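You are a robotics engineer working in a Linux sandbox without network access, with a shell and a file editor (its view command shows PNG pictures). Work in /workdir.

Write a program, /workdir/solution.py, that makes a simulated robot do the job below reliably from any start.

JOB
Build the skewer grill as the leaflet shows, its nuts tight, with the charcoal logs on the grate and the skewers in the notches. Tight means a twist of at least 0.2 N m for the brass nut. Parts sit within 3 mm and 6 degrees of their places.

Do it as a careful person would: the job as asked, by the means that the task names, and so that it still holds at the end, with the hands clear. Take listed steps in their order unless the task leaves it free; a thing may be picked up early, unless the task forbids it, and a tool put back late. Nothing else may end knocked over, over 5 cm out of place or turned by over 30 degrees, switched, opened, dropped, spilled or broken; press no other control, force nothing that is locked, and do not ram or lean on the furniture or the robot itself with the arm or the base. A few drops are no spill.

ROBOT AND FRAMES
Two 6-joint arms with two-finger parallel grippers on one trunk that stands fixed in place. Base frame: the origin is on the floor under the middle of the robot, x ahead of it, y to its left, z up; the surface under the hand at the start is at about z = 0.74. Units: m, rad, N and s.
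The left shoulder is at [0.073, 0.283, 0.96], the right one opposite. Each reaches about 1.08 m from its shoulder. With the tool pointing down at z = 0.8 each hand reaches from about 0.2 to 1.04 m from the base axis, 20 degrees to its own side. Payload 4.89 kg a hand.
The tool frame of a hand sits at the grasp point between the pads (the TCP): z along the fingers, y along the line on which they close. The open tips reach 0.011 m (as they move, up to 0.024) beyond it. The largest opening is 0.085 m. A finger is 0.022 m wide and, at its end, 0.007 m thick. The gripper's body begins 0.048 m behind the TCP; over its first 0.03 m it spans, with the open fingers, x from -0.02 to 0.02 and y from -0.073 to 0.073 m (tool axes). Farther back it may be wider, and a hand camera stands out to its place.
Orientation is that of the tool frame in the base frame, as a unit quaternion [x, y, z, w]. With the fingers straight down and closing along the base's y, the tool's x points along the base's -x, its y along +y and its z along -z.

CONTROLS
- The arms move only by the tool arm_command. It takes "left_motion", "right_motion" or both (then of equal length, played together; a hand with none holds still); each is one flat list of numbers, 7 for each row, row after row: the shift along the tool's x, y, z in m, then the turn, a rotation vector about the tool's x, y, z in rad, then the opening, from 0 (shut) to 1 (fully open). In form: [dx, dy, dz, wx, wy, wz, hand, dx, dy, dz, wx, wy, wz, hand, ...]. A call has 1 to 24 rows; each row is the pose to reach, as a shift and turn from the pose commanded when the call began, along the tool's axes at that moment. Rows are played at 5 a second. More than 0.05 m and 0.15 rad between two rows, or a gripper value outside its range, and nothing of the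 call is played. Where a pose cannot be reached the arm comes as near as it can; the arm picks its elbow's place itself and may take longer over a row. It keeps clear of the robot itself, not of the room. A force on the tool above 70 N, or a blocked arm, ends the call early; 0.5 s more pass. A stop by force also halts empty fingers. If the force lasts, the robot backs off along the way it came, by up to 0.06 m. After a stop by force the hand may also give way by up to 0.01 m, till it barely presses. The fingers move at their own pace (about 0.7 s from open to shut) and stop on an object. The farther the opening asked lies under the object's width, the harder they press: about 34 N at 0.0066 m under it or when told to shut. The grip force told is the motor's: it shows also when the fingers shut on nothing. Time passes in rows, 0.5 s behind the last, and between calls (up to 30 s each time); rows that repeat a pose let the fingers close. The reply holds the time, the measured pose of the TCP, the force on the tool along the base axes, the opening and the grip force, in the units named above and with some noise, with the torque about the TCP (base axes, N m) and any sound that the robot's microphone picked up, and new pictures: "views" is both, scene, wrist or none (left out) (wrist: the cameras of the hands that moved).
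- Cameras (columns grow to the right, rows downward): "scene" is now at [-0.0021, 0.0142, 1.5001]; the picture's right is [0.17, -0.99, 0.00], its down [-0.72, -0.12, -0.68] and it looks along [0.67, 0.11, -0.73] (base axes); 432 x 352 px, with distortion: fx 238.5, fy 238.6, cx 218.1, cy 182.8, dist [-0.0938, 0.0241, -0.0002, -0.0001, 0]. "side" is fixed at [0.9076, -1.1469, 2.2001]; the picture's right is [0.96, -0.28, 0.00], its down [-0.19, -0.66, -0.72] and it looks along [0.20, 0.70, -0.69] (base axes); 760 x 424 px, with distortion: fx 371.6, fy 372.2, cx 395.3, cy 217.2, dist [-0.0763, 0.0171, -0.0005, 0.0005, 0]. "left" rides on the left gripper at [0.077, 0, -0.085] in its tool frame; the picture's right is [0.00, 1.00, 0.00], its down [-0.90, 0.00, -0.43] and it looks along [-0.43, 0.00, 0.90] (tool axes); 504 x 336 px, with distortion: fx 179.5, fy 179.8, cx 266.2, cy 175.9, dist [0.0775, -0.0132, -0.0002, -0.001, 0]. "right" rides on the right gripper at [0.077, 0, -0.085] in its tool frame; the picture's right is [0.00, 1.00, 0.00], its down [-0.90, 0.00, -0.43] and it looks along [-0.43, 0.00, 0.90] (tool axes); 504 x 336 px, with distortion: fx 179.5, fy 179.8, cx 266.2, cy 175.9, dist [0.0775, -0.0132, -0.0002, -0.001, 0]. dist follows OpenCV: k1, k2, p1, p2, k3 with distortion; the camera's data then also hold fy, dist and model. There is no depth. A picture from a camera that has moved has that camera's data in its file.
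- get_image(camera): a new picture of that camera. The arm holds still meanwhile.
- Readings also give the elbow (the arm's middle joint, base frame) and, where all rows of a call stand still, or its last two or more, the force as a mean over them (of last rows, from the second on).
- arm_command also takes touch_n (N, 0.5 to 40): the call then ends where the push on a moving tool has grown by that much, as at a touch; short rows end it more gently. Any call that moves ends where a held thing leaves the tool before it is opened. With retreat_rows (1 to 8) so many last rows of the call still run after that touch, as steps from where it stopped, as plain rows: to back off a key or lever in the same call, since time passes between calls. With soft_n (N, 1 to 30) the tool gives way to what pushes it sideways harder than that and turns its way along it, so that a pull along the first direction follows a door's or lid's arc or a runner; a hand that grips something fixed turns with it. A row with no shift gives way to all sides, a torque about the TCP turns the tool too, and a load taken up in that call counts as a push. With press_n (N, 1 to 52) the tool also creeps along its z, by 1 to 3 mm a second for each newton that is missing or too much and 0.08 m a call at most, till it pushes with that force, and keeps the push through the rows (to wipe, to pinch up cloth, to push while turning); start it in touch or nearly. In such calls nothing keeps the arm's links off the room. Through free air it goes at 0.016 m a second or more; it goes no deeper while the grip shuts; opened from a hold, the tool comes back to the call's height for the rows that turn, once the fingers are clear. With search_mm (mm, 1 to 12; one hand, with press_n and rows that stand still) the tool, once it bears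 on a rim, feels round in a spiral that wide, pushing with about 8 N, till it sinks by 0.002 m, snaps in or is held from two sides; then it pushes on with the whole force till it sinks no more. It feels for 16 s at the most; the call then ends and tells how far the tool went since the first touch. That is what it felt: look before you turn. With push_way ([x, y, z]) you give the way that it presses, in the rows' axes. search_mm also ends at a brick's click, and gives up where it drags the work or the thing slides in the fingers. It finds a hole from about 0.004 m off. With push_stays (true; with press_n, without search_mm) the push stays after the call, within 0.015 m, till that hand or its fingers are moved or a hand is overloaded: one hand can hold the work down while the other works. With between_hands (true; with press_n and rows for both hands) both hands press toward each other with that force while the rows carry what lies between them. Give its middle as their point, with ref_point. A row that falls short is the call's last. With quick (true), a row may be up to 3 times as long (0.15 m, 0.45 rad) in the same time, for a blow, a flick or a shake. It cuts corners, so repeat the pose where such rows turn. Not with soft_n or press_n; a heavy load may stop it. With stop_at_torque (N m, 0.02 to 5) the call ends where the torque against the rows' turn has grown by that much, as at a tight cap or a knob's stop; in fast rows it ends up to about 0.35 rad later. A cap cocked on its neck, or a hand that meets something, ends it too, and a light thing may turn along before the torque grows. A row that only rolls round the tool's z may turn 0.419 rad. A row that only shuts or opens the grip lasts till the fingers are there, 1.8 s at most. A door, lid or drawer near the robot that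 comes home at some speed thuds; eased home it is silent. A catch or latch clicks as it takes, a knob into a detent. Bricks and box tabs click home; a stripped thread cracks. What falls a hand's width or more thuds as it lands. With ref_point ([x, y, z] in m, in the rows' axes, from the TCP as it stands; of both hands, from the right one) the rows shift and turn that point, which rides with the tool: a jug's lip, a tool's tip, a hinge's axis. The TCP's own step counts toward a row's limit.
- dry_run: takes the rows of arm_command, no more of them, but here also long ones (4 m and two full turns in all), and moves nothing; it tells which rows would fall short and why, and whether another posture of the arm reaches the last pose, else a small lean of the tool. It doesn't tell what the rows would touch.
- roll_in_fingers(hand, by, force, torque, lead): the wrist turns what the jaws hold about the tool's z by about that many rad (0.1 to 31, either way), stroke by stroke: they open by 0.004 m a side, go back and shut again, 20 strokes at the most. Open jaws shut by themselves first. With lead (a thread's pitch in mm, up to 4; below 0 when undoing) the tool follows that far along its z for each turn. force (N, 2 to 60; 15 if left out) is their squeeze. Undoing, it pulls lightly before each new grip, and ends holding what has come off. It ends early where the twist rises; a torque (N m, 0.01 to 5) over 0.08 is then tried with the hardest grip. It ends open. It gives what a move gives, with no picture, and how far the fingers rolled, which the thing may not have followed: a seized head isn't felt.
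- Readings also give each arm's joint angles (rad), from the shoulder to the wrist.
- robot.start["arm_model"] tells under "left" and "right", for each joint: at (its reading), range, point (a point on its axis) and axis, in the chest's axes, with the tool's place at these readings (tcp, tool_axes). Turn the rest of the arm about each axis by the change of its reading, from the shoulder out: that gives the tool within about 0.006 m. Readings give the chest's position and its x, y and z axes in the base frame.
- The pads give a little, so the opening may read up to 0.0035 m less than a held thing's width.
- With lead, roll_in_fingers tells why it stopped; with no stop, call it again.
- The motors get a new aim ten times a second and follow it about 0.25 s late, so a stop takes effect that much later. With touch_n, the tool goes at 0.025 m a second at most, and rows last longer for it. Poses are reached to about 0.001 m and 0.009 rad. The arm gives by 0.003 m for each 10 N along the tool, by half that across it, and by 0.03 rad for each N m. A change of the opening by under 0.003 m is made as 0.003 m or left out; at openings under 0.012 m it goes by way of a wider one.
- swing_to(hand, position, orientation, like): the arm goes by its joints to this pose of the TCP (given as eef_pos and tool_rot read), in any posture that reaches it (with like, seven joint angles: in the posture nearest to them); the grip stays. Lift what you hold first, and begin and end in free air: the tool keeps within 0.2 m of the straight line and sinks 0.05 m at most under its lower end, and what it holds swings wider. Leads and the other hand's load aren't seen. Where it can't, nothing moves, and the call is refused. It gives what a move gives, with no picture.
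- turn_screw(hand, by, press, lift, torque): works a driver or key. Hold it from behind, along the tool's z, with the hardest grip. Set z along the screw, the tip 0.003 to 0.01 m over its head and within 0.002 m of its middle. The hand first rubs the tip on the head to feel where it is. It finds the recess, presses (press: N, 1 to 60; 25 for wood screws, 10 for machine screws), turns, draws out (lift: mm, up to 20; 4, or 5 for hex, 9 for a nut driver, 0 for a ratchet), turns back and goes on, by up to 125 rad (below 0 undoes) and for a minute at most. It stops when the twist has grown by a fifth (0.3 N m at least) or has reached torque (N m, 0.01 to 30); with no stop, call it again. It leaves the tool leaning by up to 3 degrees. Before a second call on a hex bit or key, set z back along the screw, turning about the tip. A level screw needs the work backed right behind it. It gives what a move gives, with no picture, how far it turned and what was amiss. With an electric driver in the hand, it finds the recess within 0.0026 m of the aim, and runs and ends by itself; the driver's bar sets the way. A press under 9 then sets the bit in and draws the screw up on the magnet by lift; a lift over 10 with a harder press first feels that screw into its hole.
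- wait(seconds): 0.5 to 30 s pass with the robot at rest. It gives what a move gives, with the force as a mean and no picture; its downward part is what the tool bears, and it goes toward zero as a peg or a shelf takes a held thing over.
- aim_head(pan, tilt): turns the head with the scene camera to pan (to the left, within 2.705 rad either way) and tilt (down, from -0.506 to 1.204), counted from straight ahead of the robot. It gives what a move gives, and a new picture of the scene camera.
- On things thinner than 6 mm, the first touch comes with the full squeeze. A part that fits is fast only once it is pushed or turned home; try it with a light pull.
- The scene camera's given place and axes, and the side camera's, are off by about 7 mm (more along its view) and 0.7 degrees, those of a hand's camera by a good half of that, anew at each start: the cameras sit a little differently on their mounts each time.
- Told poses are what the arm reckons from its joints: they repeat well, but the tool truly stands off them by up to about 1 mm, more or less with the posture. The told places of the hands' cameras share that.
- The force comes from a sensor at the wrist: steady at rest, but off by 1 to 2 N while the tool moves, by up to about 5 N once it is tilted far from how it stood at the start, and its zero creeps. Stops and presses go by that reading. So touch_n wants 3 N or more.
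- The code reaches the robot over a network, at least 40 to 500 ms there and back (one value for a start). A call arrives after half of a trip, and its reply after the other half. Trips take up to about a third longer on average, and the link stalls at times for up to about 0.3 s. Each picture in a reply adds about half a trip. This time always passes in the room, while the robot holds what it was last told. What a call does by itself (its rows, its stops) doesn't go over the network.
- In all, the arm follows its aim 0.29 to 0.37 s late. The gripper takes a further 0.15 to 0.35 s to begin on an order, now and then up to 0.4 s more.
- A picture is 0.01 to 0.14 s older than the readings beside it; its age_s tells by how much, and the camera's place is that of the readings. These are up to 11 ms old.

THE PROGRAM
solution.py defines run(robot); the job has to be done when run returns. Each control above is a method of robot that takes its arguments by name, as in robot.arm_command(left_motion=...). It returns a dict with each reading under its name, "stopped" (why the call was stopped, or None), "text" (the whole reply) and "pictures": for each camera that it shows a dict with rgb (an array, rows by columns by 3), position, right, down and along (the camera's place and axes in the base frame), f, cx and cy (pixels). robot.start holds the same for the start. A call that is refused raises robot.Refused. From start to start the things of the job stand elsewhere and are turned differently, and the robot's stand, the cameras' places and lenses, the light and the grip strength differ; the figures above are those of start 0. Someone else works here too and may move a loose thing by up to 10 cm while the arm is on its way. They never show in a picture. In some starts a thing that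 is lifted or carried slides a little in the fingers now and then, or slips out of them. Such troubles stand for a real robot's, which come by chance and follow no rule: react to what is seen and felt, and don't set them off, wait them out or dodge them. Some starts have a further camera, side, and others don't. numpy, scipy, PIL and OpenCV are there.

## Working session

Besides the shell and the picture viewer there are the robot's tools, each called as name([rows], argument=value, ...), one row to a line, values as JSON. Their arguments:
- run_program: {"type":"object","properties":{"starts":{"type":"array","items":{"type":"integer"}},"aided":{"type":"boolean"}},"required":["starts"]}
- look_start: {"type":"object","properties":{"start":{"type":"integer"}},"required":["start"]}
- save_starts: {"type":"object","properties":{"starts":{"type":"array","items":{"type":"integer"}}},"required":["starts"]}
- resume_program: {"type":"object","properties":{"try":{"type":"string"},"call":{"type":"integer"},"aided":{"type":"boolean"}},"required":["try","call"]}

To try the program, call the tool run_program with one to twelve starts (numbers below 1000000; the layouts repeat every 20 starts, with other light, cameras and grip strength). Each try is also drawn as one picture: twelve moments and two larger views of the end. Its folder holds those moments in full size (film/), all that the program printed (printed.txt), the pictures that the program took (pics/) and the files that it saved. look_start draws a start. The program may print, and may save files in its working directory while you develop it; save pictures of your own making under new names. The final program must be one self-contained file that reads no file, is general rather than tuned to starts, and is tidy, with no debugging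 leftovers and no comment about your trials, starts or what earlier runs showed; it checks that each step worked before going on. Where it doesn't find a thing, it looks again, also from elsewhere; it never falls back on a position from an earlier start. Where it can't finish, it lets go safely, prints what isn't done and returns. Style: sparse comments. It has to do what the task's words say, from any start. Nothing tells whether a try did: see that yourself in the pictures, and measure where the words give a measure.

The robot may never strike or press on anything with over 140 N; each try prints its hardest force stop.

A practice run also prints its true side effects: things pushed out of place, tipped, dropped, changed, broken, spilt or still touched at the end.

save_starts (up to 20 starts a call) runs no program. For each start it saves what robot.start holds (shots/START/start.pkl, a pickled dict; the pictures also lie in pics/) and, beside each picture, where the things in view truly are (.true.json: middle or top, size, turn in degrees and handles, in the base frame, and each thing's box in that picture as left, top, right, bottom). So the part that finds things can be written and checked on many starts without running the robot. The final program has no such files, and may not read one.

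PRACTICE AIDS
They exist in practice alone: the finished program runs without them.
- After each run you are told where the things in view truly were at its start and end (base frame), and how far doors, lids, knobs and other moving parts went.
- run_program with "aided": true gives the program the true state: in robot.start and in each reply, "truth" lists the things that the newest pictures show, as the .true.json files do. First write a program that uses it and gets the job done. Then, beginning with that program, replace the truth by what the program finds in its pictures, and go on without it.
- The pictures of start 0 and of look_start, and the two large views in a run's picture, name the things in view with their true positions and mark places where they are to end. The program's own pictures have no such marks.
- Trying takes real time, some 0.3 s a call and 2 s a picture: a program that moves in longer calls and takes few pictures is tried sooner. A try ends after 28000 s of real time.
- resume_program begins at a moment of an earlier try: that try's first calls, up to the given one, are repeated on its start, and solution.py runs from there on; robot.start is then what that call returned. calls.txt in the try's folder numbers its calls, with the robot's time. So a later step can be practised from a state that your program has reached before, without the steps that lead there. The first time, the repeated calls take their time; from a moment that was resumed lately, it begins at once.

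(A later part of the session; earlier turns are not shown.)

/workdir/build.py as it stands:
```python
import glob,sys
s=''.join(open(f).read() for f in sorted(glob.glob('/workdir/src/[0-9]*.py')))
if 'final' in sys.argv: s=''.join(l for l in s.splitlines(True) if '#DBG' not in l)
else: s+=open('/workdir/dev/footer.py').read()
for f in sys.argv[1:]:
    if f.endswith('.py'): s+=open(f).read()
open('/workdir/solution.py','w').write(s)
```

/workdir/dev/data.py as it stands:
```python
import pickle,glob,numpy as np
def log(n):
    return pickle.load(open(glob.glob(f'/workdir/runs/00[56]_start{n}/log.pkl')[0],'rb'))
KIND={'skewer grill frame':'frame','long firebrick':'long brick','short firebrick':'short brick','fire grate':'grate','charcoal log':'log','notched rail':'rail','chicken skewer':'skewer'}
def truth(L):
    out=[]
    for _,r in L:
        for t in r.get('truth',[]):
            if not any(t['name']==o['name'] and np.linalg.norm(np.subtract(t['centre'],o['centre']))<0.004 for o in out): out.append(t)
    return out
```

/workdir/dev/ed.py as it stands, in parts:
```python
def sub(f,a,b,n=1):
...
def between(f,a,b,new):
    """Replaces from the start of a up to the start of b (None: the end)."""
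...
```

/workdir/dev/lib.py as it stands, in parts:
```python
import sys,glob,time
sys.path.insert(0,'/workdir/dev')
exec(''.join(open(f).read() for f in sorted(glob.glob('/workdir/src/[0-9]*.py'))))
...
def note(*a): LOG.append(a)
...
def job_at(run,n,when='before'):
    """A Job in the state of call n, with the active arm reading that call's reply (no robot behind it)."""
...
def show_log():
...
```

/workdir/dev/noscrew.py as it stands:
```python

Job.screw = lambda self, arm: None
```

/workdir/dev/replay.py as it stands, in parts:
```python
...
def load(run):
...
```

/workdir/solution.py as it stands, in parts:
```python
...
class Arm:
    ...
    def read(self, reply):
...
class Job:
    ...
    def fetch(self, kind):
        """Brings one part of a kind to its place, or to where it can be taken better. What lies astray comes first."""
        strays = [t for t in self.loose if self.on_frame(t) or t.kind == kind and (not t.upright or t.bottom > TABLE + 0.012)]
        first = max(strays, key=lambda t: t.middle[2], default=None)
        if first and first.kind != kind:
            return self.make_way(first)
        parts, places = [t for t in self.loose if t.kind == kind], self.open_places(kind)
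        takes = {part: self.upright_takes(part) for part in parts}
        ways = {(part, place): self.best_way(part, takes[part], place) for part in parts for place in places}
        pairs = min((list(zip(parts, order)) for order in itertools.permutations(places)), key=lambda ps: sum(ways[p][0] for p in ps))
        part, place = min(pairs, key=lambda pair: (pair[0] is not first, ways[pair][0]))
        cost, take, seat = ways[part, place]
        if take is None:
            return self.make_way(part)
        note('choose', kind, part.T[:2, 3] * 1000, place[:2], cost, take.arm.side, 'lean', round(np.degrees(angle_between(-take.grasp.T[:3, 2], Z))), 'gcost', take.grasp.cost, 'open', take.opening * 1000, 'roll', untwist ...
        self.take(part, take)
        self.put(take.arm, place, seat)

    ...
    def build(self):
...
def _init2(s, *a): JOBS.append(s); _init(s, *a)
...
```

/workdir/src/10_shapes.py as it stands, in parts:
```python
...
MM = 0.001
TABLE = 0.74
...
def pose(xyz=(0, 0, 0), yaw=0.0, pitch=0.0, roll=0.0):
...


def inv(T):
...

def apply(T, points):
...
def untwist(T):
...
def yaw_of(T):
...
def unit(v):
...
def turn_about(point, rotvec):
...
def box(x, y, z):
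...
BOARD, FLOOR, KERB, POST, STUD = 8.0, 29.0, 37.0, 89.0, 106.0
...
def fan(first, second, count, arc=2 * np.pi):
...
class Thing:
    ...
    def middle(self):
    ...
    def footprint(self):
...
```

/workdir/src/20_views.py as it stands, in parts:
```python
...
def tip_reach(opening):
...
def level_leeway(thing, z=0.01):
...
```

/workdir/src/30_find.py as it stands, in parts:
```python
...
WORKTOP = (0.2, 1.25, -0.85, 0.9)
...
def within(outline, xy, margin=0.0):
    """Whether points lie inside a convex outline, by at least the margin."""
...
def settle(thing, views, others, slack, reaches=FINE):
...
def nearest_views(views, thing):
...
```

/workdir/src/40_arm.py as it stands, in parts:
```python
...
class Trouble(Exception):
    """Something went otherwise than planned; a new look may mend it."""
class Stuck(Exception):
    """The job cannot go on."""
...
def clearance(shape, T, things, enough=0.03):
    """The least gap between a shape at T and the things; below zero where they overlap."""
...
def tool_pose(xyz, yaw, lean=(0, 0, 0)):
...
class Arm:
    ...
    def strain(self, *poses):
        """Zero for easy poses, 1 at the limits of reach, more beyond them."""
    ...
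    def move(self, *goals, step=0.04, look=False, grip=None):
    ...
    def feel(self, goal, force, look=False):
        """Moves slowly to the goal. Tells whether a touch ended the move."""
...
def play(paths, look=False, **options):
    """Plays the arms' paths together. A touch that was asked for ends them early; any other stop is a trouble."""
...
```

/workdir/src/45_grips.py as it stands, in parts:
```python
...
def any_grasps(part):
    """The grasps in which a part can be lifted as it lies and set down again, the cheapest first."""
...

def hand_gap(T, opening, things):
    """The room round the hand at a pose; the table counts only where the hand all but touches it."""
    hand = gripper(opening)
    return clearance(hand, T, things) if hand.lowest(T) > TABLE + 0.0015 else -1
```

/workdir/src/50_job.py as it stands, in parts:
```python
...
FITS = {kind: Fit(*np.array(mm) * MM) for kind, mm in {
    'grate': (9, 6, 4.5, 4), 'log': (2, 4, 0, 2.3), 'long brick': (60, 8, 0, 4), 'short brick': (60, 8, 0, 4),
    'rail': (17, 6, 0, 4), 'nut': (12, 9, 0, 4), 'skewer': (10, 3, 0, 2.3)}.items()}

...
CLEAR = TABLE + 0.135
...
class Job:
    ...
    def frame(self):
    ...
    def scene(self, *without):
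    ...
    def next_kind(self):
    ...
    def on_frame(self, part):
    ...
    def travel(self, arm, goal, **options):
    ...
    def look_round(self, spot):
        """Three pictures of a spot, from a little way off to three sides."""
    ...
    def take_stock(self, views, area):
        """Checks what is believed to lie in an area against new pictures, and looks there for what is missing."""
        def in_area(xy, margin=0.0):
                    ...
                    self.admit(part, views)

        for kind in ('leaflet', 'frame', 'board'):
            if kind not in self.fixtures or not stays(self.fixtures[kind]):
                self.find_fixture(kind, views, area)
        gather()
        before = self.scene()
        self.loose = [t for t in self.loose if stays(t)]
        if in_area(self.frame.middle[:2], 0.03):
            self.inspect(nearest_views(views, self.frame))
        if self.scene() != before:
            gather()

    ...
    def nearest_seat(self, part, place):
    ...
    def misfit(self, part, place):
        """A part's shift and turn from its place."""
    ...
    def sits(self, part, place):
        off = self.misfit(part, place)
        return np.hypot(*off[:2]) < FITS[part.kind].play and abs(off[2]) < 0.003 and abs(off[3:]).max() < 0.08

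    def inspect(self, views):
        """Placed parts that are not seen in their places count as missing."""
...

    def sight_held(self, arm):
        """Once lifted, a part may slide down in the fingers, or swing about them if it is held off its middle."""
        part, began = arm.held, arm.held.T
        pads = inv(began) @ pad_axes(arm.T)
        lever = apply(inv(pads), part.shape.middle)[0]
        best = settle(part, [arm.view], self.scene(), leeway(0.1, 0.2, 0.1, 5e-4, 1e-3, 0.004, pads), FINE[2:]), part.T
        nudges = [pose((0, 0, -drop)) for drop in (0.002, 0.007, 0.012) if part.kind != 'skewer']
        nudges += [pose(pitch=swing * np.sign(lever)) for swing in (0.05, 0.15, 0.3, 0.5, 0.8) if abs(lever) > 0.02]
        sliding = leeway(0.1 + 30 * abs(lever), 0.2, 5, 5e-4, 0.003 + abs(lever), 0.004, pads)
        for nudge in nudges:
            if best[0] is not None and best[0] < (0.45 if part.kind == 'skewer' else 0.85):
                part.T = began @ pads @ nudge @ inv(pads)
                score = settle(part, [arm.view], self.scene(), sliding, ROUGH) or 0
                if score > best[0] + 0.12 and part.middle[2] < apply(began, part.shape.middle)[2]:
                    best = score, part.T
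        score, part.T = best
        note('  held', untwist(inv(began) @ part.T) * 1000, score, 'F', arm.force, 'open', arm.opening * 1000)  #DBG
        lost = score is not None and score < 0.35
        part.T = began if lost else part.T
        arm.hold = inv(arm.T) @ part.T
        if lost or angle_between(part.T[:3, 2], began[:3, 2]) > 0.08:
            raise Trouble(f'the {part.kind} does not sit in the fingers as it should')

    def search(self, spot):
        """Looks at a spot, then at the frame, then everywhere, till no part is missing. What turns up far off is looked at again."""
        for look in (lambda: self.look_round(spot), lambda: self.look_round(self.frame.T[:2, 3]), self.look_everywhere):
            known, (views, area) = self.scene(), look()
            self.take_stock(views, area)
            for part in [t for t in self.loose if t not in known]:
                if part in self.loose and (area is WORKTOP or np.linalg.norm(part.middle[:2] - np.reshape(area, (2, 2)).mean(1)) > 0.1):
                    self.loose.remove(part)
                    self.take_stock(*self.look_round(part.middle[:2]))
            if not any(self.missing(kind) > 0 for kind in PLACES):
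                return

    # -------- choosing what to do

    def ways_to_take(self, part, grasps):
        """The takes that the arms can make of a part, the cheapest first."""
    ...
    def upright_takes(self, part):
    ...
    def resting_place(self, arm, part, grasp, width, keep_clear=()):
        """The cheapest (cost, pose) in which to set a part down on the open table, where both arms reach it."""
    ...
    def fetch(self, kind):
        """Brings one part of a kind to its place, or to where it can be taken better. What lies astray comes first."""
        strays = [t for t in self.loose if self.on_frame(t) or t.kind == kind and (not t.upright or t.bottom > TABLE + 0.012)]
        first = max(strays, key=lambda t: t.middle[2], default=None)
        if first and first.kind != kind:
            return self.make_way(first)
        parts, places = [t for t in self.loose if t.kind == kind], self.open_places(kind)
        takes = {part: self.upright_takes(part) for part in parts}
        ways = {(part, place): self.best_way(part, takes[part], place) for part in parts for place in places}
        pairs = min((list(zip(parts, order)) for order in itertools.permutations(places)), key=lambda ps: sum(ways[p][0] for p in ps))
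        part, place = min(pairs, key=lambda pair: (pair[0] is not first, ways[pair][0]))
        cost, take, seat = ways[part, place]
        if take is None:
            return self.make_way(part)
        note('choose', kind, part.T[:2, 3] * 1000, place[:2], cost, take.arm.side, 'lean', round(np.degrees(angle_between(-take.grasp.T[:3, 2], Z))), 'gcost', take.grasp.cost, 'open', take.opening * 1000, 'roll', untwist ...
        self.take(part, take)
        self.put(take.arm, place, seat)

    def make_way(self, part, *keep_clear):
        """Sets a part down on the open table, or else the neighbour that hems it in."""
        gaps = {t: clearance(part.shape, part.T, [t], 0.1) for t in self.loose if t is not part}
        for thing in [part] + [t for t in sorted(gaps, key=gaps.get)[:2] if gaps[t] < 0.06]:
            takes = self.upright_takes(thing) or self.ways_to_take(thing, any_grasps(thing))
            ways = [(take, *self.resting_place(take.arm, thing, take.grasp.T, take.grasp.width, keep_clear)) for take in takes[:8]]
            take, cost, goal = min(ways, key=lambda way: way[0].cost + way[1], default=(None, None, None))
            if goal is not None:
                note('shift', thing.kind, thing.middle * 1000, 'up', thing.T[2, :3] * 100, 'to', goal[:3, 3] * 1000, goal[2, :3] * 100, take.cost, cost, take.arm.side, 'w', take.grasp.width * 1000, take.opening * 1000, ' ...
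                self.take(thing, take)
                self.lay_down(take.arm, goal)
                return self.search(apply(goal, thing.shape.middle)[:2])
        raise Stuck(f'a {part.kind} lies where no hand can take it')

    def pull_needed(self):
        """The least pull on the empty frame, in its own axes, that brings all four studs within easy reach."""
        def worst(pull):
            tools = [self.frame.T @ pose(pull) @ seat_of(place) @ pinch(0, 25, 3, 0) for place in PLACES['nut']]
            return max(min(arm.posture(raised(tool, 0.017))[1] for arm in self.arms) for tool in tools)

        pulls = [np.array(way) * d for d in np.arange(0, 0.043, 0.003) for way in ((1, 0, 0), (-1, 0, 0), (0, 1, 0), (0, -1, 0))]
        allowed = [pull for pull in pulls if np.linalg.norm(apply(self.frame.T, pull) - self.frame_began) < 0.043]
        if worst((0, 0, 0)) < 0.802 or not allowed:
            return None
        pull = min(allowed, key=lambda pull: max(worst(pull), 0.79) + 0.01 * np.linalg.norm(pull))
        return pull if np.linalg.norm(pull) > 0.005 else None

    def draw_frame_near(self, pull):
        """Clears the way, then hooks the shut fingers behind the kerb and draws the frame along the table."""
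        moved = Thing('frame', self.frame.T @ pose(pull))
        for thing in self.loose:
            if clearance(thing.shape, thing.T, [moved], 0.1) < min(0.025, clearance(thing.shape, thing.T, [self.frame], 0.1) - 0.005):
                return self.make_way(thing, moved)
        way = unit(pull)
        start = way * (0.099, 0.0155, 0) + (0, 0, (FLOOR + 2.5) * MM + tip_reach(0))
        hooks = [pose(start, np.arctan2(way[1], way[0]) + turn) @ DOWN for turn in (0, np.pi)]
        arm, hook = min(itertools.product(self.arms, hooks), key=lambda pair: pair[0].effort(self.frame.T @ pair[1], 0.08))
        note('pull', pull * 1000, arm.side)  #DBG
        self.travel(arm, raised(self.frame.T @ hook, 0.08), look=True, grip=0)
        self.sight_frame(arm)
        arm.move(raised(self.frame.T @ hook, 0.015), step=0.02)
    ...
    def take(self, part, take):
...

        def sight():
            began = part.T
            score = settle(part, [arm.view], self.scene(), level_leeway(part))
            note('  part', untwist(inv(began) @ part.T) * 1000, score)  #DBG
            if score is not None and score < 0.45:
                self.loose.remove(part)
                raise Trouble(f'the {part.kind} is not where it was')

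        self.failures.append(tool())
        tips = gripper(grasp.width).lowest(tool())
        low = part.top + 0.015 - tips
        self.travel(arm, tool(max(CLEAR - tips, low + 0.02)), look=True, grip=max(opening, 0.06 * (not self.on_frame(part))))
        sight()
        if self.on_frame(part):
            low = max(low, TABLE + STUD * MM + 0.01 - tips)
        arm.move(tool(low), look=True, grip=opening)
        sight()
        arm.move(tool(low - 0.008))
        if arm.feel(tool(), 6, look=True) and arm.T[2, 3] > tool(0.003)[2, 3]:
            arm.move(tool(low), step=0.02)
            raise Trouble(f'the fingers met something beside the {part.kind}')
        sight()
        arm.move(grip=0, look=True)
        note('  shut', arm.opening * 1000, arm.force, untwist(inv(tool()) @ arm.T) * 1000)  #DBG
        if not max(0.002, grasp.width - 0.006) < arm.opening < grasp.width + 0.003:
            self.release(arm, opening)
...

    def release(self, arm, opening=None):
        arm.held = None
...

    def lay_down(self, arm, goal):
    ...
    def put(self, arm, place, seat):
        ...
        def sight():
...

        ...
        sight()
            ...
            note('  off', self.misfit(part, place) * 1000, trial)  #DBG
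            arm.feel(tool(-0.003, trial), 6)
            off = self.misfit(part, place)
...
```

```bash
cd /workdir && cp -r src src_v4 && cat > /tmp/e1.py <<'EOF'
import sys; sys.path.insert(0,'/workdir/dev')
from ed import *
# gentle skewer seating, seat tolerance by kind
sub(50,"'skewer': (10, 3, 0, 2.3)}","'skewer': (10, 4, 0, 2.3)}")
sub(50,"arm.feel(tool(-0.003, trial), 6)","arm.feel(tool(0 if part.kind == 'skewer' else -0.003, trial), 6)")
sub(50,"""        off = self.misfit(part, place)
        return np.hypot(*off[:2]) < FITS[part.kind].play and abs(off[2]) < 0.003 and abs(off[3:]).max() < 0.08
""","""        off, fit_ = self.misfit(part, place), FITS[part.kind]
        return np.hypot(*off[:2]) < fit_.play and abs(off[2]) < min(fit_.inside, 0.004) and abs(off[3:]).max() < 0.08
""")
# inspection only from looks centred on the frame
sub(50,"""        if in_area(self.frame.middle[:2], 0.03):
            self.inspect(nearest_views(views, self.frame))
""","""        if area is not WORKTOP and in_area(self.frame.middle[:2], 0.18):
            self.inspect(views)
""")
sub(50,"""            self.take_stock(*self.look_round(part.middle[:2]))
        self.search(spot)
""","""            self.take_stock(*self.look_round(part.middle[:2]))
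        self.search(spot)
        if self.placed and within(self.frame.footprint(), spot, -0.08):
            self.take_stock(*self.look_round(self.frame.T[:2, 3]))
""")
# sighting a part before a take or a slide
between(50,"""        def sight():
            began = part.T
            score = settle(part, [arm.view]""","        self.failures.append(tool())","")
between(50,"        self.travel(arm, tool(max(CLEAR - tips, low + 0.02))","        arm.move(grip=0, look=True)","""        self.travel(arm, tool(max(CLEAR - tips, low + 0.02)), look=True, grip=max(opening, 0.06 * (not self.on_frame(part))))
        self.sight_loose(arm, part)
        if self.on_frame(part):
            low = max(low, TABLE + STUD * MM + 0.01 - tips)
        arm.move(tool(low), look=True, grip=opening)
        self.sight_loose(arm, part, close=True)
        arm.move(tool(low - 0.008))
        if arm.feel(tool(), 6, look=True) and arm.T[2, 3] > tool(0.003)[2, 3]:
            arm.move(tool(low), step=0.02)
            raise Trouble(f'the fingers met something beside the {part.kind}')
        self.sight_loose(arm, part)
""")
sub(50,"    def sight_held(self, arm):","""    def sight_loose(self, arm, part, close=False):
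        \"\"\"Only a close picture tells which side of a nut is up.\"\"\"
        began = part.T  #DBG
        score = settle(part, [arm.view], self.scene(), level_leeway(part))
        note('  part', untwist(inv(began) @ part.T) * 1000, score)  #DBG
        if close and part.kind == 'nut' and score is not None:
            turned = Thing('nut', part.T @ turn_about(part.shape.middle, np.pi * X))
            if (settle(turned, [arm.view], self.scene(part), level_leeway(turned)) or 0) > max(score + 0.1, 0.6):
                part.T = turned.T
                raise Trouble('the nut lies the other way up')
        if score is not None and score < 0.45:
            self.loose.remove(part)
            raise Trouble(f'the {part.kind} is not where it was')

    def sight_held(self, arm):""")
# sliding
sub(50,"""        if take is None:
            return self.make_way(part)
""","""        if take is None:
            near = [place for place in places if (abs(self.misfit(part, place)) < (0.025, 0.025, 0.004, 0.1, 0.1, 0.5)).all()]
            return self.slide(part, [self.nearest_seat(part, place) for place in near]) or self.make_way(part)
""")
between(50,"    def make_way(self","    def pull_needed","""    def make_way(self, part, *keep_clear):
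        \"\"\"Brings a part out onto the open table, or else a neighbour that hems it in.\"\"\"
        gaps = {t: clearance(part.shape, part.T, [t], 0.1) for t in self.loose if t is not part}
        for thing in [part] + [t for t in sorted(gaps, key=gaps.get)[:2] if gaps[t] < 0.06]:
            if self.set_aside(thing, keep_clear) or self.slide(thing, self.ways_out(thing, keep_clear)):
                return
        raise Stuck(f'a {part.kind} lies where no hand can take it')

    def set_aside(self, part, keep_clear):
        takes = self.upright_takes(part) or self.ways_to_take(part, any_grasps(part))
        ways = [(take, *self.resting_place(take.arm, part, take.grasp.T, take.grasp.width, keep_clear)) for take in takes[:8]]
        take, cost, goal = min(ways, key=lambda way: way[0].cost + way[1], default=(None, None, None))
        if goal is not None:
            note('shift', part.kind, part.middle * 1000, 'up', part.T[2, :3] * 100, 'to', goal[:3, 3] * 1000, goal[2, :3] * 100, take.cost, cost, take.arm.side, 'w', take.grasp.width * 1000, take.opening * 1000, 'tool', (part.T @ take.approach)[:3, 2] * 100)  #DBG
            self.take(part, take)
            self.lay_down(take.arm, goal)
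            self.search(apply(goal, part.shape.middle)[:2])
        return goal is not None

    def ways_out(self, part, keep_clear):
        \"\"\"The poses to which a part can be slid along the table, the least crowded first.\"\"\"
        others = [t for t in self.scene(part) + list(keep_clear) if t.top > part.bottom + 0.002]
        least, rated = min(clearance(part.shape, part.T, others), 0.002) - 0.001, []
        for way, far in itertools.product(fan(X, Y, 12), (0.04, 0.07)):
            path = [pose(way * far * share) @ part.T for share in (0.1, 0.3, 0.6, 1)]
            gaps = [clearance(part.shape, T, others, 0.06) for T in path]
            if min(gaps) > least and gaps[-1] > gaps[0] + 0.01 and within(self.table, apply(path[-1], part.shape.middle)[:2], 0.04):
                rated.append((gaps[-1] - 0.1 * far, path[-1]))
        return [goal for _, goal in sorted(rated, key=lambda pair: -pair[0])] * (part.bottom < TABLE + 0.012)

    def slide(self, part, goals):
        \"\"\"Drags a part, with the shut fingertips on its top, to the first goal that leaves the hand room. Tells whether one did.\"\"\"
        for goal in goals * (part.kind != 'skewer'):
            for touch in fingertip_places(part, goal, self.failures):
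                tools = [part.T @ touch, goal @ touch]
                arm = min(self.arms, key=lambda arm: arm.strain(*tools))
                path = [tools[0] @ pose((0, 0, -back)) for back in (0.001, 0.02, 0.06)] + [goal @ touch @ pose((0, 0, -back)) for back in (0.001, 0.03)]
                if arm.strain(*path) < 1 and hand_gap(path[0], 0, [part]) > 0 and all(hand_gap(T, 0, self.scene(part)) > 0.002 for T in path):
                    note('slide', part.kind, part.middle * 1000, 'up', part.T[2, :3] * 100, 'by', untwist(inv(part.T) @ goal) * 1000, arm.side, 'at', touch[:3, 3] * 1000, 'tool', tools[0][:3, 2] * 100, tools[0][:3, 1] * 100)  #DBG
                    self.drag(arm, part, touch, goal)
                    return True
        return False
""" + "\n")
sub(50,"    def release(self, arm, opening=None):","""    def drag(self, arm, part, touch, goal):
        def backed(tool, back):
            return tool @ pose((0, 0, -back))

        self.failures.append(part.T @ touch)
        self.travel(arm, backed(part.T @ touch, 0.06), look=True, grip=0)
        self.sight_loose(arm, part)
        arm.move(backed(part.T @ touch, 0.012), step=0.02)
        touched = arm.feel(backed(part.T @ touch, -0.005), 4)
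        note('  touch', touched, untwist(inv(part.T @ touch) @ arm.T) * 1000, arm.force)  #DBG
        if touched and np.linalg.norm((arm.T - part.T @ touch)[:3, 3]) < 0.005:
            play({arm: [arm.T] * 4 + arm.path([goal @ inv(part.T) @ arm.T], 0.005)}, press_n=10, push_way=(-arm.T[2, :3]).tolist())
            note('  dragged', arm.stopped, untwist(inv(goal @ touch) @ arm.T) * 1000, arm.force)  #DBG
        arm.move(backed(arm.T, 0.03), step=0.02)
        self.loose.remove(part)
        self.search(apply(goal, part.shape.middle)[:2])

    def release(self, arm, opening=None):""")
sub(45,"def hand_gap(","""def fingertip_places(part, goal, failures):
    \"\"\"Tool poses, in a part's axes, with the shut fingertips on its top and the hand leaning toward the goal: the best first.\"\"\"
    points, normals, _ = part.shape.skin
    tops = apply(part.T, points[normals @ part.T[2, :3] > 0.85])
    tops = tops[np.unique((tops / 0.006).round(), axis=0, return_index=True)[1]]
    tops = tops[np.argsort(np.linalg.norm(tops - part.middle, axis=1))[:40]]
    pads = apply(pose((0, 0, tip_reach(0))), box((-11, 11), (-7, 7), (0,)) * MM)
    axis, rated = unit(np.cross(Z, apply(goal, part.shape.middle) - part.middle)), []
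    for yaw, lean in itertools.product(np.arange(8) * np.pi / 4, (0, 0.35, 0.7)):
        T = tool_pose((0, 0, 0), yaw_of(part.T) + yaw, lean * axis)
        corners = apply(T, pads)
        tip = corners[corners[:, 2] < corners[:, 2].min() + 0.002].mean(0)
        for top in tops:
            tool = pose(top - tip) @ T
            cost = 100 * np.linalg.norm((top - part.middle)[:2]) + 3 * lean ** 2 + sum(np.allclose(F, tool, atol=0.01) for F in failures[-8:])
            rated.append((cost, inv(part.T) @ tool))
    return [touch for _, touch in sorted(rated, key=lambda pair: pair[0])]


def hand_gap(""")
EOF
python3 /tmp/e1.py && cat > dev/x1.py <<'EOF'
from lib import *
class Done(Exception): pass
def stub(name):
    def f(self,*a,**k): note('->',name); raise Done
    return f
Job.take=stub('take'); Job.drag=stub('drag')
for run,n in [('011_start5',236),('011_start8',261),('011_start11',245),('011_start11',290),('011_start14',357)]:
    j=job_at(run,n,'after'); t=time.time()
    print(run,n,j.next_kind(),[(p.kind,(p.middle*1000).round(),p.T[2,:3].round(2)) for p in j.loose if j.on_frame(p) or not p.upright or p.kind==j.next_kind()])
    try: j.fetch(j.next_kind())
    except Done: pass
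    except Stuck as e: print('STUCK',e)
    show_log(); print(round(time.time()-t,1),'s')
EOF
cd dev && export OMP_NUM_THREADS=1 OPENBLAS_NUM_THREADS=1 && python3 x1.py; for s in 5 8 11 14; do tail -4 ../runs/011_start$s/notes.txt | cut -c1-160; wc -l ../runs/011_start$s/calls.txt; done
```

```text
011_start5 236 rail [('rail', array([620.,  91., 751.]), array([ 0., -0.,  1.]))]
236   sits log (70.5, 0) [-0.9 0.2 0.1 -0.1 -0.1 11.0] 0.874
236   sits rail (0, -58.0) [1.2 -0.5 0.2 0.0 -1.8 2.0] 0.858
236   sits log (-70.5, 0) [0.8 -0.3 0.0 0.1 -0.0 7.8] 0.89
236   sits log (0, 0) [0.1 -0.0 0.1 -0.1 -0.0 6.0] 0.883
237 ../runs/011_start5/calls.txt
261     stays skewer [0.3 -0.6 0.0 -0.0 -0.0 -5.7] 0.851
261     stays nut [-1.1 0.0 0.0 -0.0 0.0 446.2] 0.868
261     stays nut [-0.7 -0.0 0.0 0.0 0.0 116.9] 0.854
261     stays nut [0.0 -0.1 -0.0 -0.0 -0.0 162.3] 1
262 ../runs/011_start8/calls.txt
290     stays log [-0.0 -0.0 -0.0 -0.0 -0.0 -0.0] 0.977
290   sits log (-70.5, 0) [-1.7 -0.1 -0.0 -0.4 0.0 4.8] 0.823
290   sits rail (0, 58.0) [-0.7 -0.5 0.4 -0.1 -1.5 -1.0] 0.851
290   sits rail (0, -58.0) [-0.5 0.5 0.1 0.4 -0.6 -4.7] 0.894
291 ../runs/011_start11/calls.txt
357     stays nut [-0.4 -0.3 0.0 -0.0 -0.0 82.6] 1
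357   sits log (0, 0) [0.9 0.4 0.0 0.1 -0.1 4.0] 0.908
357   sits log (-70.5, 0) [0.1 0.1 0.1 0.1 -0.0 -2.2] 0.933
357   sits log (70.5, 0) [-0.7 -0.3 -0.0 -0.2 0.0 10.8] 0.879
358 ../runs/011_start14/calls.txtTraceback (most recent call last):
  File "/workdir/dev/x1.py", line 10, in <module>
    try: j.fetch(j.next_kind())
         ~~~~~~~^^^^^^^^^^^^^^^
  File "<string>", line 1561, in fetch
  File "<string>", line 1570, in make_way
  File "<string>", line 1594, in ways_out
TypeError: can't multiply sequence by non-int of type 'numpy.bool'
```

```bash
cd /workdir && cat > /tmp/e2.py <<'EOF'
import sys; sys.path.insert(0,'/workdir/dev')
from ed import *
sub(50,"""        return [goal for _, goal in sorted(rated, key=lambda pair: -pair[0])] * (part.bottom < TABLE + 0.012)
""","""        return [goal for _, goal in sorted(rated, key=lambda pair: -pair[0]) if part.bottom < TABLE + 0.012]
""")
EOF
python3 /tmp/e2.py; cd dev && export OMP_NUM_THREADS=1 OPENBLAS_NUM_THREADS=1 && python3 x1.py; grep "TROUBLE\|UNPLACED\|shift\|TEXT\|REFUSED\|hunt\|DROP\|choose" ../runs/011_start11/notes.txt | tail -32 | cut -c1-170
```

```text
011_start5 236 rail [('rail', array([620.,  91., 751.]), array([ 0., -0.,  1.]))]
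slide rail [619.9 90.7 751.0] up [0.0 -0.0 100.0] by [21.7 33.6 -0.0 0.0 0.0 0.0] left at [-1.2 8.4 48.2] tool [55.8 -32.2 -76.5] [-82.8 -14.8 -54.2]
-> drag
14.4 s
011_start8 261 long brick [('long brick', array([422., 396., 770.]), array([-0.,  0.,  1.])), ('long brick', array([731., 253., 749.]), array([0., 1., 0.]))]
slide long brick [731.0 253.4 749.0] up [0.0 100.0 0.0] by [-50.0 0.0 -49.0 0.0 0.0 0.0] left at [-0.5 33.2 33.9] tool [0.0 -0.0 -100.0] [-96.3 26.9 0.0]
-> drag
3.1 s
011_start11 245 log [('nut', array([715.,  99., 800.]), array([-0.26,  0.97, -0.  ])), ('log', array([737.,  61., 801.]), array([-0., -0.,  1.]))]
slide log [737.1 61.4 800.9] up [-0.0 -0.0 100.0] by [1.6 2.2 0.0 0.0 0.0 71.0] left at [-0.2 0.8 52.2] tool [0.0 -0.0 -100.0] [-98.8 15.2 0.0]
-> drag
0.4 s
011_start11 290 log [('nut', array([712., 100., 800.]), array([-0.26,  0.97, -0.  ])), ('log', array([734., -13., 801.]), array([ 0., -0.,  1.])), ('log', array([574., -10., 754.]), array([ 0., -0.,  1.]))]
slide log [734.4 -13.2 800.9] up [0.0 -0.0 100.0] by [-6.2 -5.6 -0.0 -0.0 0.0 -8.3] right at [-1.0 0.5 52.2] tool [0.0 0.0 -100.0] [99.7 -7.8 -0.0]
-> drag
0.8 s
011_start14 357 nut [('nut', array([743.,  50., 747.]), array([ 0., -0.,  1.]))]
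STUCK a nut lies where no hand can take it
7.9 s
233     hunt nut [643.2 236.5 747.1] up [-0.0 -0.0 100.0] yaw 96.5 1.76 1 0.594
233     hunt nut [643.2 236.6 747.1] up [-0.0 -0.0 100.0] yaw 79.6 1.76 1 0.594
233     hunt nut [643.2 236.6 747.1] up [0.0 0.0 100.0] yaw -116 1.76 1 0.594
233 choose nut [643.2 236.5] (135.2, 58.0) 0.0491 left lean 0 gcost 0 open 55 roll 0
240 DROP nut [683.2 132.5 881.7] 21 22
242 TROUBLE dropped on purpose [684.0 131.6 888.6]
245     hunt nut [715.0 99.0 799.5] up [-25.9 96.6 -0.0] yaw 66.6 1.64 0.735 0.738
245     hunt nut [716.6 97.5 800.2] up [-38.1 87.8 28.9] yaw -131 1.64 0.851 0.815
245     hunt nut [716.4 97.7 800.5] up [-63.0 71.5 30.4] yaw -138 1.63 0.843 0.816
245 UNPLACED log (70.5, 0, 47.0, 0)
245     hunt log [737.1 61.4 800.9] up [-0.0 -0.0 100.0] yaw 81.2 1.23 0.906 0.159
245     hunt log [737.1 61.4 800.9] up [-0.0 0.0 100.0] yaw 81.2 1.23 0.904 0.16
245     hunt log [737.1 61.4 800.9] up [-0.0 -0.0 100.0] yaw 81.2 1.23 0.906 0.158
245 shift log [737.1 61.4 800.9] up [-0.0 -0.0 100.0] to [570.0 -10.0 739.9] [0.0 0.0 100.0] 6.75 0.175 left w 60 80 tool [20.5 -3.2 -97.8]
250 TEXT row 2 (left hand): the held thing left the tool; the commanded pose is now the measured one
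250 TROUBLE an arm was stopped: row 2 (left hand): the held thing left the tool; the commanded pose is now the measured one [733.0 62.6 838.9]
254 UNPLACED log (0, 0, 47.0, 0)
254     hunt log [732.2 -14.9 800.9] up [-0.0 -0.0 100.0] yaw -93.9 0.959 0.775 0.0221
254     hunt log [732.2 -14.8 800.9] up [-0.0 -0.0 100.0] yaw -93.9 0.958 0.775 0.0211
254     hunt log [732.7 -9.7 800.9] up [-0.0 -0.0 100.0] yaw -94.2 0.919 0.759 -0.00221
254 shift log [738.3 62.3 800.9] up [-0.0 -0.0 100.0] to [570.0 -10.0 739.9] [0.0 0.0 100.0] 5.71 0.175 right w 60 80 tool [41.8 -6.2 -90.6]
261 TEXT row 2 (right hand): the held thing left the tool; the commanded pose is now the measured one
261 TROUBLE an arm was stopped: row 2 (right hand): the held thing left the tool; the commanded pose is now the measured one [733.4 63.3 824.2]
266     hunt log [768.4 33.3 799.8] up [-0.3 49.6 86.8] yaw -95 0.954 0.926 0.0644
266     hunt log [768.5 33.3 799.9] up [-0.4 49.8 86.7] yaw -95 0.954 0.926 0.0636
266     hunt log [768.4 33.3 799.9] up [-0.2 49.6 86.9] yaw -94.9 0.953 0.926 0.0644
266 shift log [733.1 -9.9 800.9] up [0.0 -0.0 100.0] to [570.0 -10.0 739.9] [0.0 0.0 100.0] 5.06 0.175 left w 60 85.2 tool [-0.0 -0.0 -100.0]
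273 TROUBLE the fingers did not close on the log [733.3 -12.5 879.5]
276 shift log [768.1 32.8 799.8] up [-0.3 49.6 86.8] to [570.0 -10.0 739.9] [0.0 0.0 100.0] 5.06 0.175 left w 60 85.2 tool [20.7 -1.5 -97.8]
290     hunt log [573.7 -9.8 753.9] up [0.0 -0.0 100.0] yaw -90.9 1.84 0.977 0.693
290     hunt log [573.7 -9.8 753.9] up [0.0 -0.0 100.0] yaw -90.9 1.84 0.977 0.693
290     hunt log [573.7 -9.8 753.9] up [-0.0 0.0 100.0] yaw 89 1.84 0.977 0.693
```

```bash
cd /workdir && head -3 runs/011_start8/calls.txt | cut -c1-200; tail -3 runs/011_start8/calls.txt | cut -c1-200; cat > dev/mkresume.py <<'EOF'
"""mkresume.py RUN N [extra add-ons]: builds solution.py that goes on from the state after call N of RUN."""
import sys,pickle,base64,subprocess
run,n=sys.argv[1],int(sys.argv[2])
start=pickle.load(open(f'/workdir/runs/{run}/log.pkl','rb'))[0]; st=pickle.load(open(f'/workdir/runs/{run}/states.pkl','rb'))[n]
blob=base64.b64encode(pickle.dumps((start,st))).decode()
open('/workdir/dev/resume.py','w').write(f'''
import base64
_START, _ST = pickle.loads(base64.b64decode("{blob}"))
def _init3(s, robot):
    now = robot.start; robot.start = _START; _init2(s, robot); robot.start = now
    s.fixtures = {{k: Thing(*t) for k, t in _ST['fixtures'].items()}}; s.loose = [Thing(*t) for t in _ST['loose']]
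    s.placed = {{k: Thing(*t) for k, t in _ST['placed'].items()}}; s.table, s.frame_began, s.failures = _ST['table'], _ST['frame_began'], _ST['failures']
    for a in s.arms:
        _, a.camera.error, a.camera.blue = _ST['cams'][a.side]; a.read(dict(now, pictures=None)); a.grip = a.opening
        if a.side in _ST['held']: a.held, a.hold, a.grip = Thing(*_ST['held'][a.side][0]), _ST['held'][a.side][1], 0
        if a.side == _ST['active']: s.active = a
Job.__init__ = _init3
Job.survey = lambda s: None
''')
subprocess.run(['python3','/workdir/build.py','dev/resume.py',*sys.argv[3:]],cwd='/workdir')
EOF
cat > /tmp/e3.py <<'EOF'
import sys; sys.path.insert(0,'/workdir/dev')
from ed import *
sub(50,"first = max(strays, key=lambda t: t.middle[2], default=None)","first = max(strays, key=lambda t: t.middle[2] + 0.015 * (t.kind != kind), default=None)")
EOF
python3 /tmp/e3.py; echo "STEPS = 4" > dev/short.py; python3 dev/mkresume.py 011_start8 261 dev/noscrew.py dev/short.py; python3 -c "
import ast;ast.parse(open('/workdir/solution.py').read())"
```

```text
1 1.2 s arm_command
2 4.5 s arm_command
3 7.2 s arm_command
260 917.2 s arm_command
261 921.4 s arm_command
262 935.3 s arm_command
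```

resume_program(try="011_start8", call=261)

```text
start 8: the program ran to its end; ended at 922 s after 0 calls; force stops 0; side effects: none; picture: runs/012_start8/film.png
truly, at the start (base frame, m): skewer grill frame middle [0.671, 0.151, 0.793], turned 169.0 degrees; long firebrick middle [0.423, 0.395, 0.77], turned 85.0 degrees; long firebrick middle [0.531, 0.351, 0.77], turned 106.0 degrees; long firebrick middle [0.595, 0.343, 0.77], turned -87.0 degrees; long firebrick middle [0.718, 0.328, 0.77], turned -27.0 degrees; short firebrick middle [0.512, 0.484, 0.77], turned 139.0 degrees; short firebrick middle [0.796, 0.437, 0.77], turned -121.0 degrees; fire grate middle [0.58, -0.12, 0.749], turned 0.0 degrees; charcoal log middle [0.59, 0.459, 0.754], turned 80.0 degrees; charcoal log middle [0.657, 0.506, 0.754], turned -31.0 degrees; charcoal log middle [0.705, 0.423, 0.754], turned -62.0 degrees; notched rail middle [0.434, 0.073, 0.751], turned -96.0 degrees; notched rail middle [0.489, 0.09, 0.751], turned -90.0 degrees; chicken skewer middle [0.608, -0.247, 0.759], turned -124.0 degrees; chicken skewer middle [0.579, -0.29, 0.759], turned -122.0 degrees; chicken skewer middle [0.551, -0.332, 0.759], turned -125.0 degrees
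truly, at the end (base frame, m): skewer grill frame middle [0.668, 0.151, 0.793], turned 168.0 degrees; long firebrick middle [0.423, 0.395, 0.77], turned 85.0 degrees; long firebrick middle [0.743, 0.194, 0.799], turned -12.0 degrees; long firebrick middle [0.731, 0.253, 0.749], turned -16.0 degrees; long firebrick middle [0.619, 0.22, 0.799], turned -12.0 degrees; short firebrick middle [0.512, 0.484, 0.77], turned 139.0 degrees; short firebrick middle [0.796, 0.437, 0.77], turned -121.0 degrees; fire grate middle [0.669, 0.15, 0.778], turned -11.0 degrees; charcoal log middle [0.601, 0.164, 0.801], turned 78.0 degrees; charcoal log middle [0.736, 0.138, 0.801], turned -124.0 degrees; charcoal log middle [0.67, 0.15, 0.801], turned -151.0 degrees; notched rail middle [0.434, 0.073, 0.751], turned -96.0 degrees; notched rail middle [0.489, 0.09, 0.751], turned -90.0 degrees; chicken skewer middle [0.608, -0.247, 0.759], turned -124.0 degrees; chicken skewer middle [0.579, -0.29, 0.759], turned -122.0 degrees; chicken skewer middle [0.551, -0.332, 0.759], turned -125.0 degrees
n __init__
    self.rgb = np.asarray(picture['rgb'], np.uint8)
                          ~~~~~~~^^^^^^^
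KeyError: 'rgb'
```

```bash
cd /workdir && sed -i "s/^def _init3(s, robot):/for _p in _START['pictures'].values(): _p['rgb'] = np.zeros((336, 504, 3), np.uint8)\ndef _init3(s, robot):/" dev/mkresume.py && python3 dev/mkresume.py 011_start8 261 dev/noscrew.py dev/short.py; grep -n "_p\['rgb'\]" solution.py | cut -c1-100
```

```text
1875:for _p in _START['pictures'].values(): _p['rgb'] = np.zeros((336, 504, 3), np.uint8)
```

resume_program(try="011_start8", call=261)

```text
start 8: the program ran to its end; ended at 1104 s after 52 calls; force stops 0; side effects: none; picture: runs/013_start8/film.png
truly, at the start (base frame, m): skewer grill frame middle [0.671, 0.151, 0.793], turned 169.0 degrees; long firebrick middle [0.423, 0.395, 0.77], turned 85.0 degrees; long firebrick middle [0.531, 0.351, 0.77], turned 106.0 degrees; long firebrick middle [0.595, 0.343, 0.77], turned -87.0 degrees; long firebrick middle [0.718, 0.328, 0.77], turned -27.0 degrees; short firebrick middle [0.512, 0.484, 0.77], turned 139.0 degrees; short firebrick middle [0.796, 0.437, 0.77], turned -121.0 degrees; fire grate middle [0.58, -0.12, 0.749], turned 0.0 degrees; charcoal log middle [0.59, 0.459, 0.754], turned 80.0 degrees; charcoal log middle [0.657, 0.506, 0.754], turned -31.0 degrees; charcoal log middle [0.705, 0.423, 0.754], turned -62.0 degrees; notched rail middle [0.434, 0.073, 0.751], turned -96.0 degrees; notched rail middle [0.489, 0.09, 0.751], turned -90.0 degrees; chicken skewer middle [0.608, -0.247, 0.759], turned -124.0 degrees; chicken skewer middle [0.579, -0.29, 0.759], turned -122.0 degrees; chicken skewer middle [0.551, -0.332, 0.759], turned -125.0 degrees
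truly, at the end (base frame, m): skewer grill frame middle [0.668, 0.151, 0.793], turned 168.0 degrees; long firebrick middle [0.423, 0.395, 0.77], turned 85.0 degrees; long firebrick middle [0.743, 0.194, 0.799], turned -12.0 degrees; long firebrick middle [0.594, 0.107, 0.799], turned 168.0 degrees; long firebrick middle [0.619, 0.22, 0.799], turned -12.0 degrees; short firebrick middle [0.512, 0.484, 0.77], turned 139.0 degrees; short firebrick middle [0.796, 0.437, 0.77], turned -121.0 degrees; fire grate middle [0.669, 0.15, 0.778], turned -11.0 degrees; charcoal log middle [0.601, 0.164, 0.801], turned 78.0 degrees; charcoal log middle [0.736, 0.138, 0.801], turned -132.0 degrees; charcoal log middle [0.67, 0.15, 0.801], turned -164.0 degrees; notched rail middle [0.434, 0.073, 0.751], turned -96.0 degrees; notched rail middle [0.489, 0.09, 0.751], turned -90.0 degrees; chicken skewer middle [0.608, -0.247, 0.759], turned -124.0 degrees; chicken skewer middle [0.579, -0.29, 0.759], turned -122.0 degrees; chicken skewer middle [0.551, -0.332, 0.759], turned -125.0 degrees
Not in place: 1 x long brick, 2 x short brick, 2 x rail, 4 x nut, 4 x skewer.
```

```bash
cd /workdir; grep -v "stays\|  part \|  frame \|sits\|held" runs/013_start8/notes.txt | cut -c1-190 | head -50
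```

```text
0 slide long brick [731.0 253.4 749.0] up [0.0 100.0 0.0] by [-50.0 0.0 -49.0 0.0 0.0 0.0] left at [-0.5 33.2 33.9] tool [0.0 -0.0 -100.0] [-96.3 26.9 0.0]
4   touch True [0.4 0.8 0.5 5.2 -3.6 2.0] [-0.5 0.3 2.0]
5   dragged None [1.4 -1.6 0.7 11.2 -1.5 1.4] [0.7 -3.6 10.7]
10     hunt long brick [698.5 312.5 749.0] up [-0.0 100.0 0.0] yaw -20.2 2.53 0.919 1.44
10     hunt long brick [698.5 312.5 749.0] up [0.0 -100.0 0.0] yaw 160 2.53 0.919 1.44
10     hunt long brick [698.5 312.5 749.0] up [0.0 -100.0 0.0] yaw 160 2.53 0.919 1.44
10 shift long brick [698.5 312.5 749.0] up [-0.0 100.0 0.0] to [544.0 -85.0 798.0] [-100.0 0.0 0.0] 11.1 0.567 left w 60 85.2 tool [56.5 -20.8 -79.9]
15   shut 60.1 [0.7 0.7 3.1] [-0.4 0.0 -0.3 12.8 6.1 4.2]
15   gripped [-0.2 0.0 -0.8 0.0 11.8 0.4]
19   laid [0.4 -0.7 0.5 2.3 3.5 -1.7]
24     hunt long brick [571.0 -101.8 798.0] up [100.0 -0.0 0.0] yaw -133 1.82 0.981 0.665
24     hunt long brick [571.0 -101.8 798.0] up [100.0 -0.0 0.0] yaw -133 1.82 0.981 0.665
24     hunt long brick [571.0 -101.8 798.0] up [100.0 -0.0 0.0] yaw -133 1.82 0.981 0.665
24 shift long brick [571.0 -101.8 798.0] up [100.0 -0.0 0.0] to [540.0 -100.0 800.0] [0.0 0.0 -100.0] 2.6 1.03 left w 18 48 tool [61.0 -35.8 -70.7]
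29   shut 17.9 [1.0 1.1 2.1] [1.4 -0.7 -1.3 47.0 5.6 52.3]
29   gripped [0.0 -0.3 0.1 -0.6 0.0 0.0]
33   laid [-0.2 0.3 -4.7 5.6 -0.3 -0.1]
38     hunt long brick [537.0 -102.3 770.0] up [0.0 -0.0 100.0] yaw 30.5 1.63 0.854 0.61
38     hunt long brick [537.0 -102.3 770.0] up [0.0 -0.0 100.0] yaw 30.5 1.63 0.854 0.61
38     hunt long brick [537.0 -102.3 770.0] up [0.0 -0.0 100.0] yaw 30.5 1.63 0.854 0.61
38 choose long brick [537.0 -102.3] (63.4, 58.0) 0.117 left lean 0 gcost 0 open 48 roll 0
44   shut 17.9 [0.7 0.9 0.7] [0.5 0.2 -0.3 -0.5 1.9 0.2]
44   gripped [-0.3 0.6 -0.0 -0.0 -0.0 2.9]
48   off [0.1 0.1 61.9 1.8 -1.7 5.3] (0, 0, 0)
49   in row 14 (left hand): TOUCH [-0.4 0.5 -0.4 1.4 2.3 -2.8] [0.2 0.3 0.5]
```

```bash
cd /workdir && echo "STEPS = 3" > dev/short.py && python3 dev/mkresume.py 011_start5 236 dev/noscrew.py dev/short.py
```

```text
(no output)
```

resume_program(try="011_start5", call=236)

```text
start 5: the program ran to its end; ended at 838 s after 40 calls; force stops 0; side effects: none; picture: runs/014_start5/film.png
truly, at the start (base frame, m): skewer grill frame middle [0.71, 0.09, 0.793], turned -90.0 degrees; long firebrick middle [0.557, 0.411, 0.77], turned -110.0 degrees; long firebrick middle [0.598, 0.19, 0.77], turned 111.0 degrees; long firebrick middle [0.662, 0.35, 0.77], turned 83.0 degrees; long firebrick middle [0.803, 0.364, 0.77], turned -126.0 degrees; short firebrick middle [0.481, 0.507, 0.77], turned 60.0 degrees; short firebrick middle [0.453, 0.235, 0.77], turned 101.0 degrees; fire grate middle [0.622, -0.125, 0.749], turned -5.0 degrees; charcoal log middle [0.645, 0.471, 0.754], turned 84.0 degrees; charcoal log middle [0.711, 0.507, 0.754], turned -57.0 degrees; charcoal log middle [0.804, 0.487, 0.754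], turned -62.0 degrees; notched rail middle [0.5, 0.085, 0.751], turned -91.0 degrees; notched rail middle [0.539, 0.09, 0.751], turned -90.0 degrees; chicken skewer middle [0.622, -0.249, 0.759], turned -71.0 degrees; chicken skewer middle [0.638, -0.297, 0.759], turned -69.0 degrees; chicken skewer middle [0.655, -0.345, 0.759], turned -73.0 degrees
truly, at the end (base frame, m): skewer grill frame middle [0.71, 0.09, 0.793], turned -90.0 degrees; long firebrick middle [0.652, 0.154, 0.799], turned -89.0 degrees; long firebrick middle [0.768, 0.026, 0.799], turned 90.0 degrees; long firebrick middle [0.768, 0.153, 0.799], turned 90.0 degrees; long firebrick middle [0.652, 0.027, 0.799], turned -90.0 degrees; short firebrick middle [0.71, -0.045, 0.799], turned 0.0 degrees; short firebrick middle [0.71, 0.225, 0.799], turned -180.0 degrees; fire grate middle [0.71, 0.09, 0.778], turned 90.0 degrees; charcoal log middle [0.71, 0.02, 0.801], turned 88.0 degrees; charcoal log middle [0.71, 0.16, 0.801], turned -89.0 degrees; charcoal log middle [0.71, 0.09, 0.801], turned -41.0 degrees; notched rail middle [0.768, 0.091, 0.84], turned -90.0 degrees; notched rail middle [0.651, 0.09, 0.84], turned -90.0 degrees; chicken skewer middle [0.622, -0.249, 0.759], turned -71.0 degrees; chicken skewer middle [0.638, -0.297, 0.759], turned -69.0 degrees; chicken skewer middle [0.655, -0.345, 0.759], turned -73.0 degrees
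Not in place: 4 x nut, 4 x skewer.
```

```bash
cd /workdir; grep -v "stays\|  part \|  frame \|sits\|held" runs/014_start5/notes.txt | cut -c1-190 | head -30;  echo "STEPS = 6" > dev/short.py && python3 dev/mkresume.py 011_start11 245 dev/noscrew.py dev/short.py
```

```text
0 slide rail [619.9 90.7 751.0] up [0.0 -0.0 100.0] by [21.7 33.6 -0.0 0.0 0.0 0.0] left at [-1.2 8.4 48.2] tool [55.8 -32.2 -76.5] [-82.8 -14.8 -54.2]
3   touch False [0.4 -0.4 4.8 2.6 -3.1 -0.7] [0.5 1.9 3.0]
8     hunt rail [619.6 91.2 751.0] up [0.0 -0.0 100.0] yaw 92.8 1.93 0.851 0.904
8     hunt rail [619.6 91.2 751.0] up [0.0 -0.0 100.0] yaw 92.8 1.93 0.851 0.904
8     hunt rail [619.6 91.2 751.0] up [0.0 -0.0 100.0] yaw 92.8 1.93 0.851 0.904
8 slide rail [619.6 91.2 751.0] up [0.0 -0.0 100.0] by [21.6 33.6 -0.0 0.0 0.0 0.0] right at [1.9 7.4 47.4] tool [55.8 -32.2 -76.5] [-62.9 -76.5 -13.7]
13   touch True [0.4 -0.5 0.6 4.5 3.5 -2.1] [0.1 0.6 1.3]
14   dragged None [0.4 -1.2 2.0 9.5 8.2 0.7] [3.7 -2.0 9.0]
19     hunt rail [587.3 109.9 751.0] up [-0.0 -0.0 100.0] yaw -86.6 1.85 0.918 0.767
19     hunt rail [587.3 109.9 751.0] up [-0.0 -0.0 100.0] yaw -86.6 1.85 0.918 0.767
19     hunt rail [587.3 109.9 751.0] up [-0.0 -0.0 100.0] yaw -86.6 1.85 0.918 0.767
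19 choose rail [587.3 109.9] (0, 58.0) 3.79 right lean 0 gcost 0 open 11 roll 0.1
25   shut 4.1 [-1.5 -0.2 1.6] [-0.0 -0.1 -1.1 -9.5 2.5 -3.7]
25   gripped [0.1 -0.2 0.0 -0.1 -0.0 -2.1]
32   off [-0.2 0.4 19.7 2.8 5.1 -0.7] (0, 0, 0)
33   in row 6 (right hand): TOUCH [0.7 -0.7 -0.1 -0.1 -3.4 0.7] [-0.4 0.3 -2.4]
```

resume_program(try="011_start11", call=245)

```text
start 11: the program ran to its end; ended at 845 s after 28 calls; force stops 0; side effects: none; picture: runs/015_start11/film.png
truly, at the start (base frame, m): skewer grill frame middle [0.729, -0.007, 0.793], turned -95.0 degrees; long firebrick middle [0.544, 0.232, 0.77], turned -96.0 degrees; long firebrick middle [0.513, 0.377, 0.77], turned 102.0 degrees; long firebrick middle [0.646, 0.178, 0.77], turned 7.0 degrees; long firebrick middle [0.756, 0.247, 0.77], turned -33.0 degrees; short firebrick middle [1.007, 0.274, 0.77], turned 166.0 degrees; short firebrick middle [0.581, 0.418, 0.77], turned -120.0 degrees; fire grate middle [0.787, -0.214, 0.749], turned -2.0 degrees; charcoal log middle [0.685, 0.366, 0.754], turned 126.0 degrees; charcoal log middle [0.863, 0.289, 0.754], turned -31.0 degrees; charcoal log middle [0.82, 0.388, 0.754], turned -50.0 degrees; notched rail middle [0.547, -0.035, 0.751], turned -89.0 degrees; notched rail middle [0.609, -0.011, 0.751], turned -90.0 degrees; chicken skewer middle [0.753, -0.332, 0.759], turned -86.0 degrees; chicken skewer middle [0.757, -0.383, 0.759], turned -84.0 degrees; chicken skewer middle [0.761, -0.434, 0.759], turned -87.0 degrees
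truly, at the end (base frame, m): skewer grill frame middle [0.729, -0.007, 0.793], turned -95.0 degrees; long firebrick middle [0.782, -0.076, 0.799], turned -95.0 degrees; long firebrick middle [0.791, 0.051, 0.799], turned 85.0 degrees; long firebrick middle [0.678, 0.061, 0.799], turned 85.0 degrees; long firebrick middle [0.666, -0.066, 0.799], turned -95.0 degrees; short firebrick middle [0.718, -0.142, 0.799], turned 176.0 degrees; short firebrick middle [0.741, 0.127, 0.799], turned 175.0 degrees; fire grate middle [0.73, -0.009, 0.778], turned 85.0 degrees; charcoal log middle [0.723, -0.08, 0.801], turned 31.0 degrees; charcoal log middle [0.73, -0.015, 0.801], turned -19.0 degrees; charcoal log middle [0.569, -0.01, 0.754], turned 3.0 degrees; notched rail middle [0.672, -0.003, 0.84], turned -95.0 degrees; notched rail middle [0.787, -0.012, 0.84], turned -95.0 degrees; chicken skewer middle [0.753, -0.332, 0.759], turned -86.0 degrees; chicken skewer middle [0.757, -0.383, 0.759], turned -84.0 degrees; chicken skewer middle [0.761, -0.434, 0.759], turned -87.0 degrees
Stopped: a nut lies where no hand can take it.
Not in place: 3 x log, 4 x nut, 4 x skewer.
```

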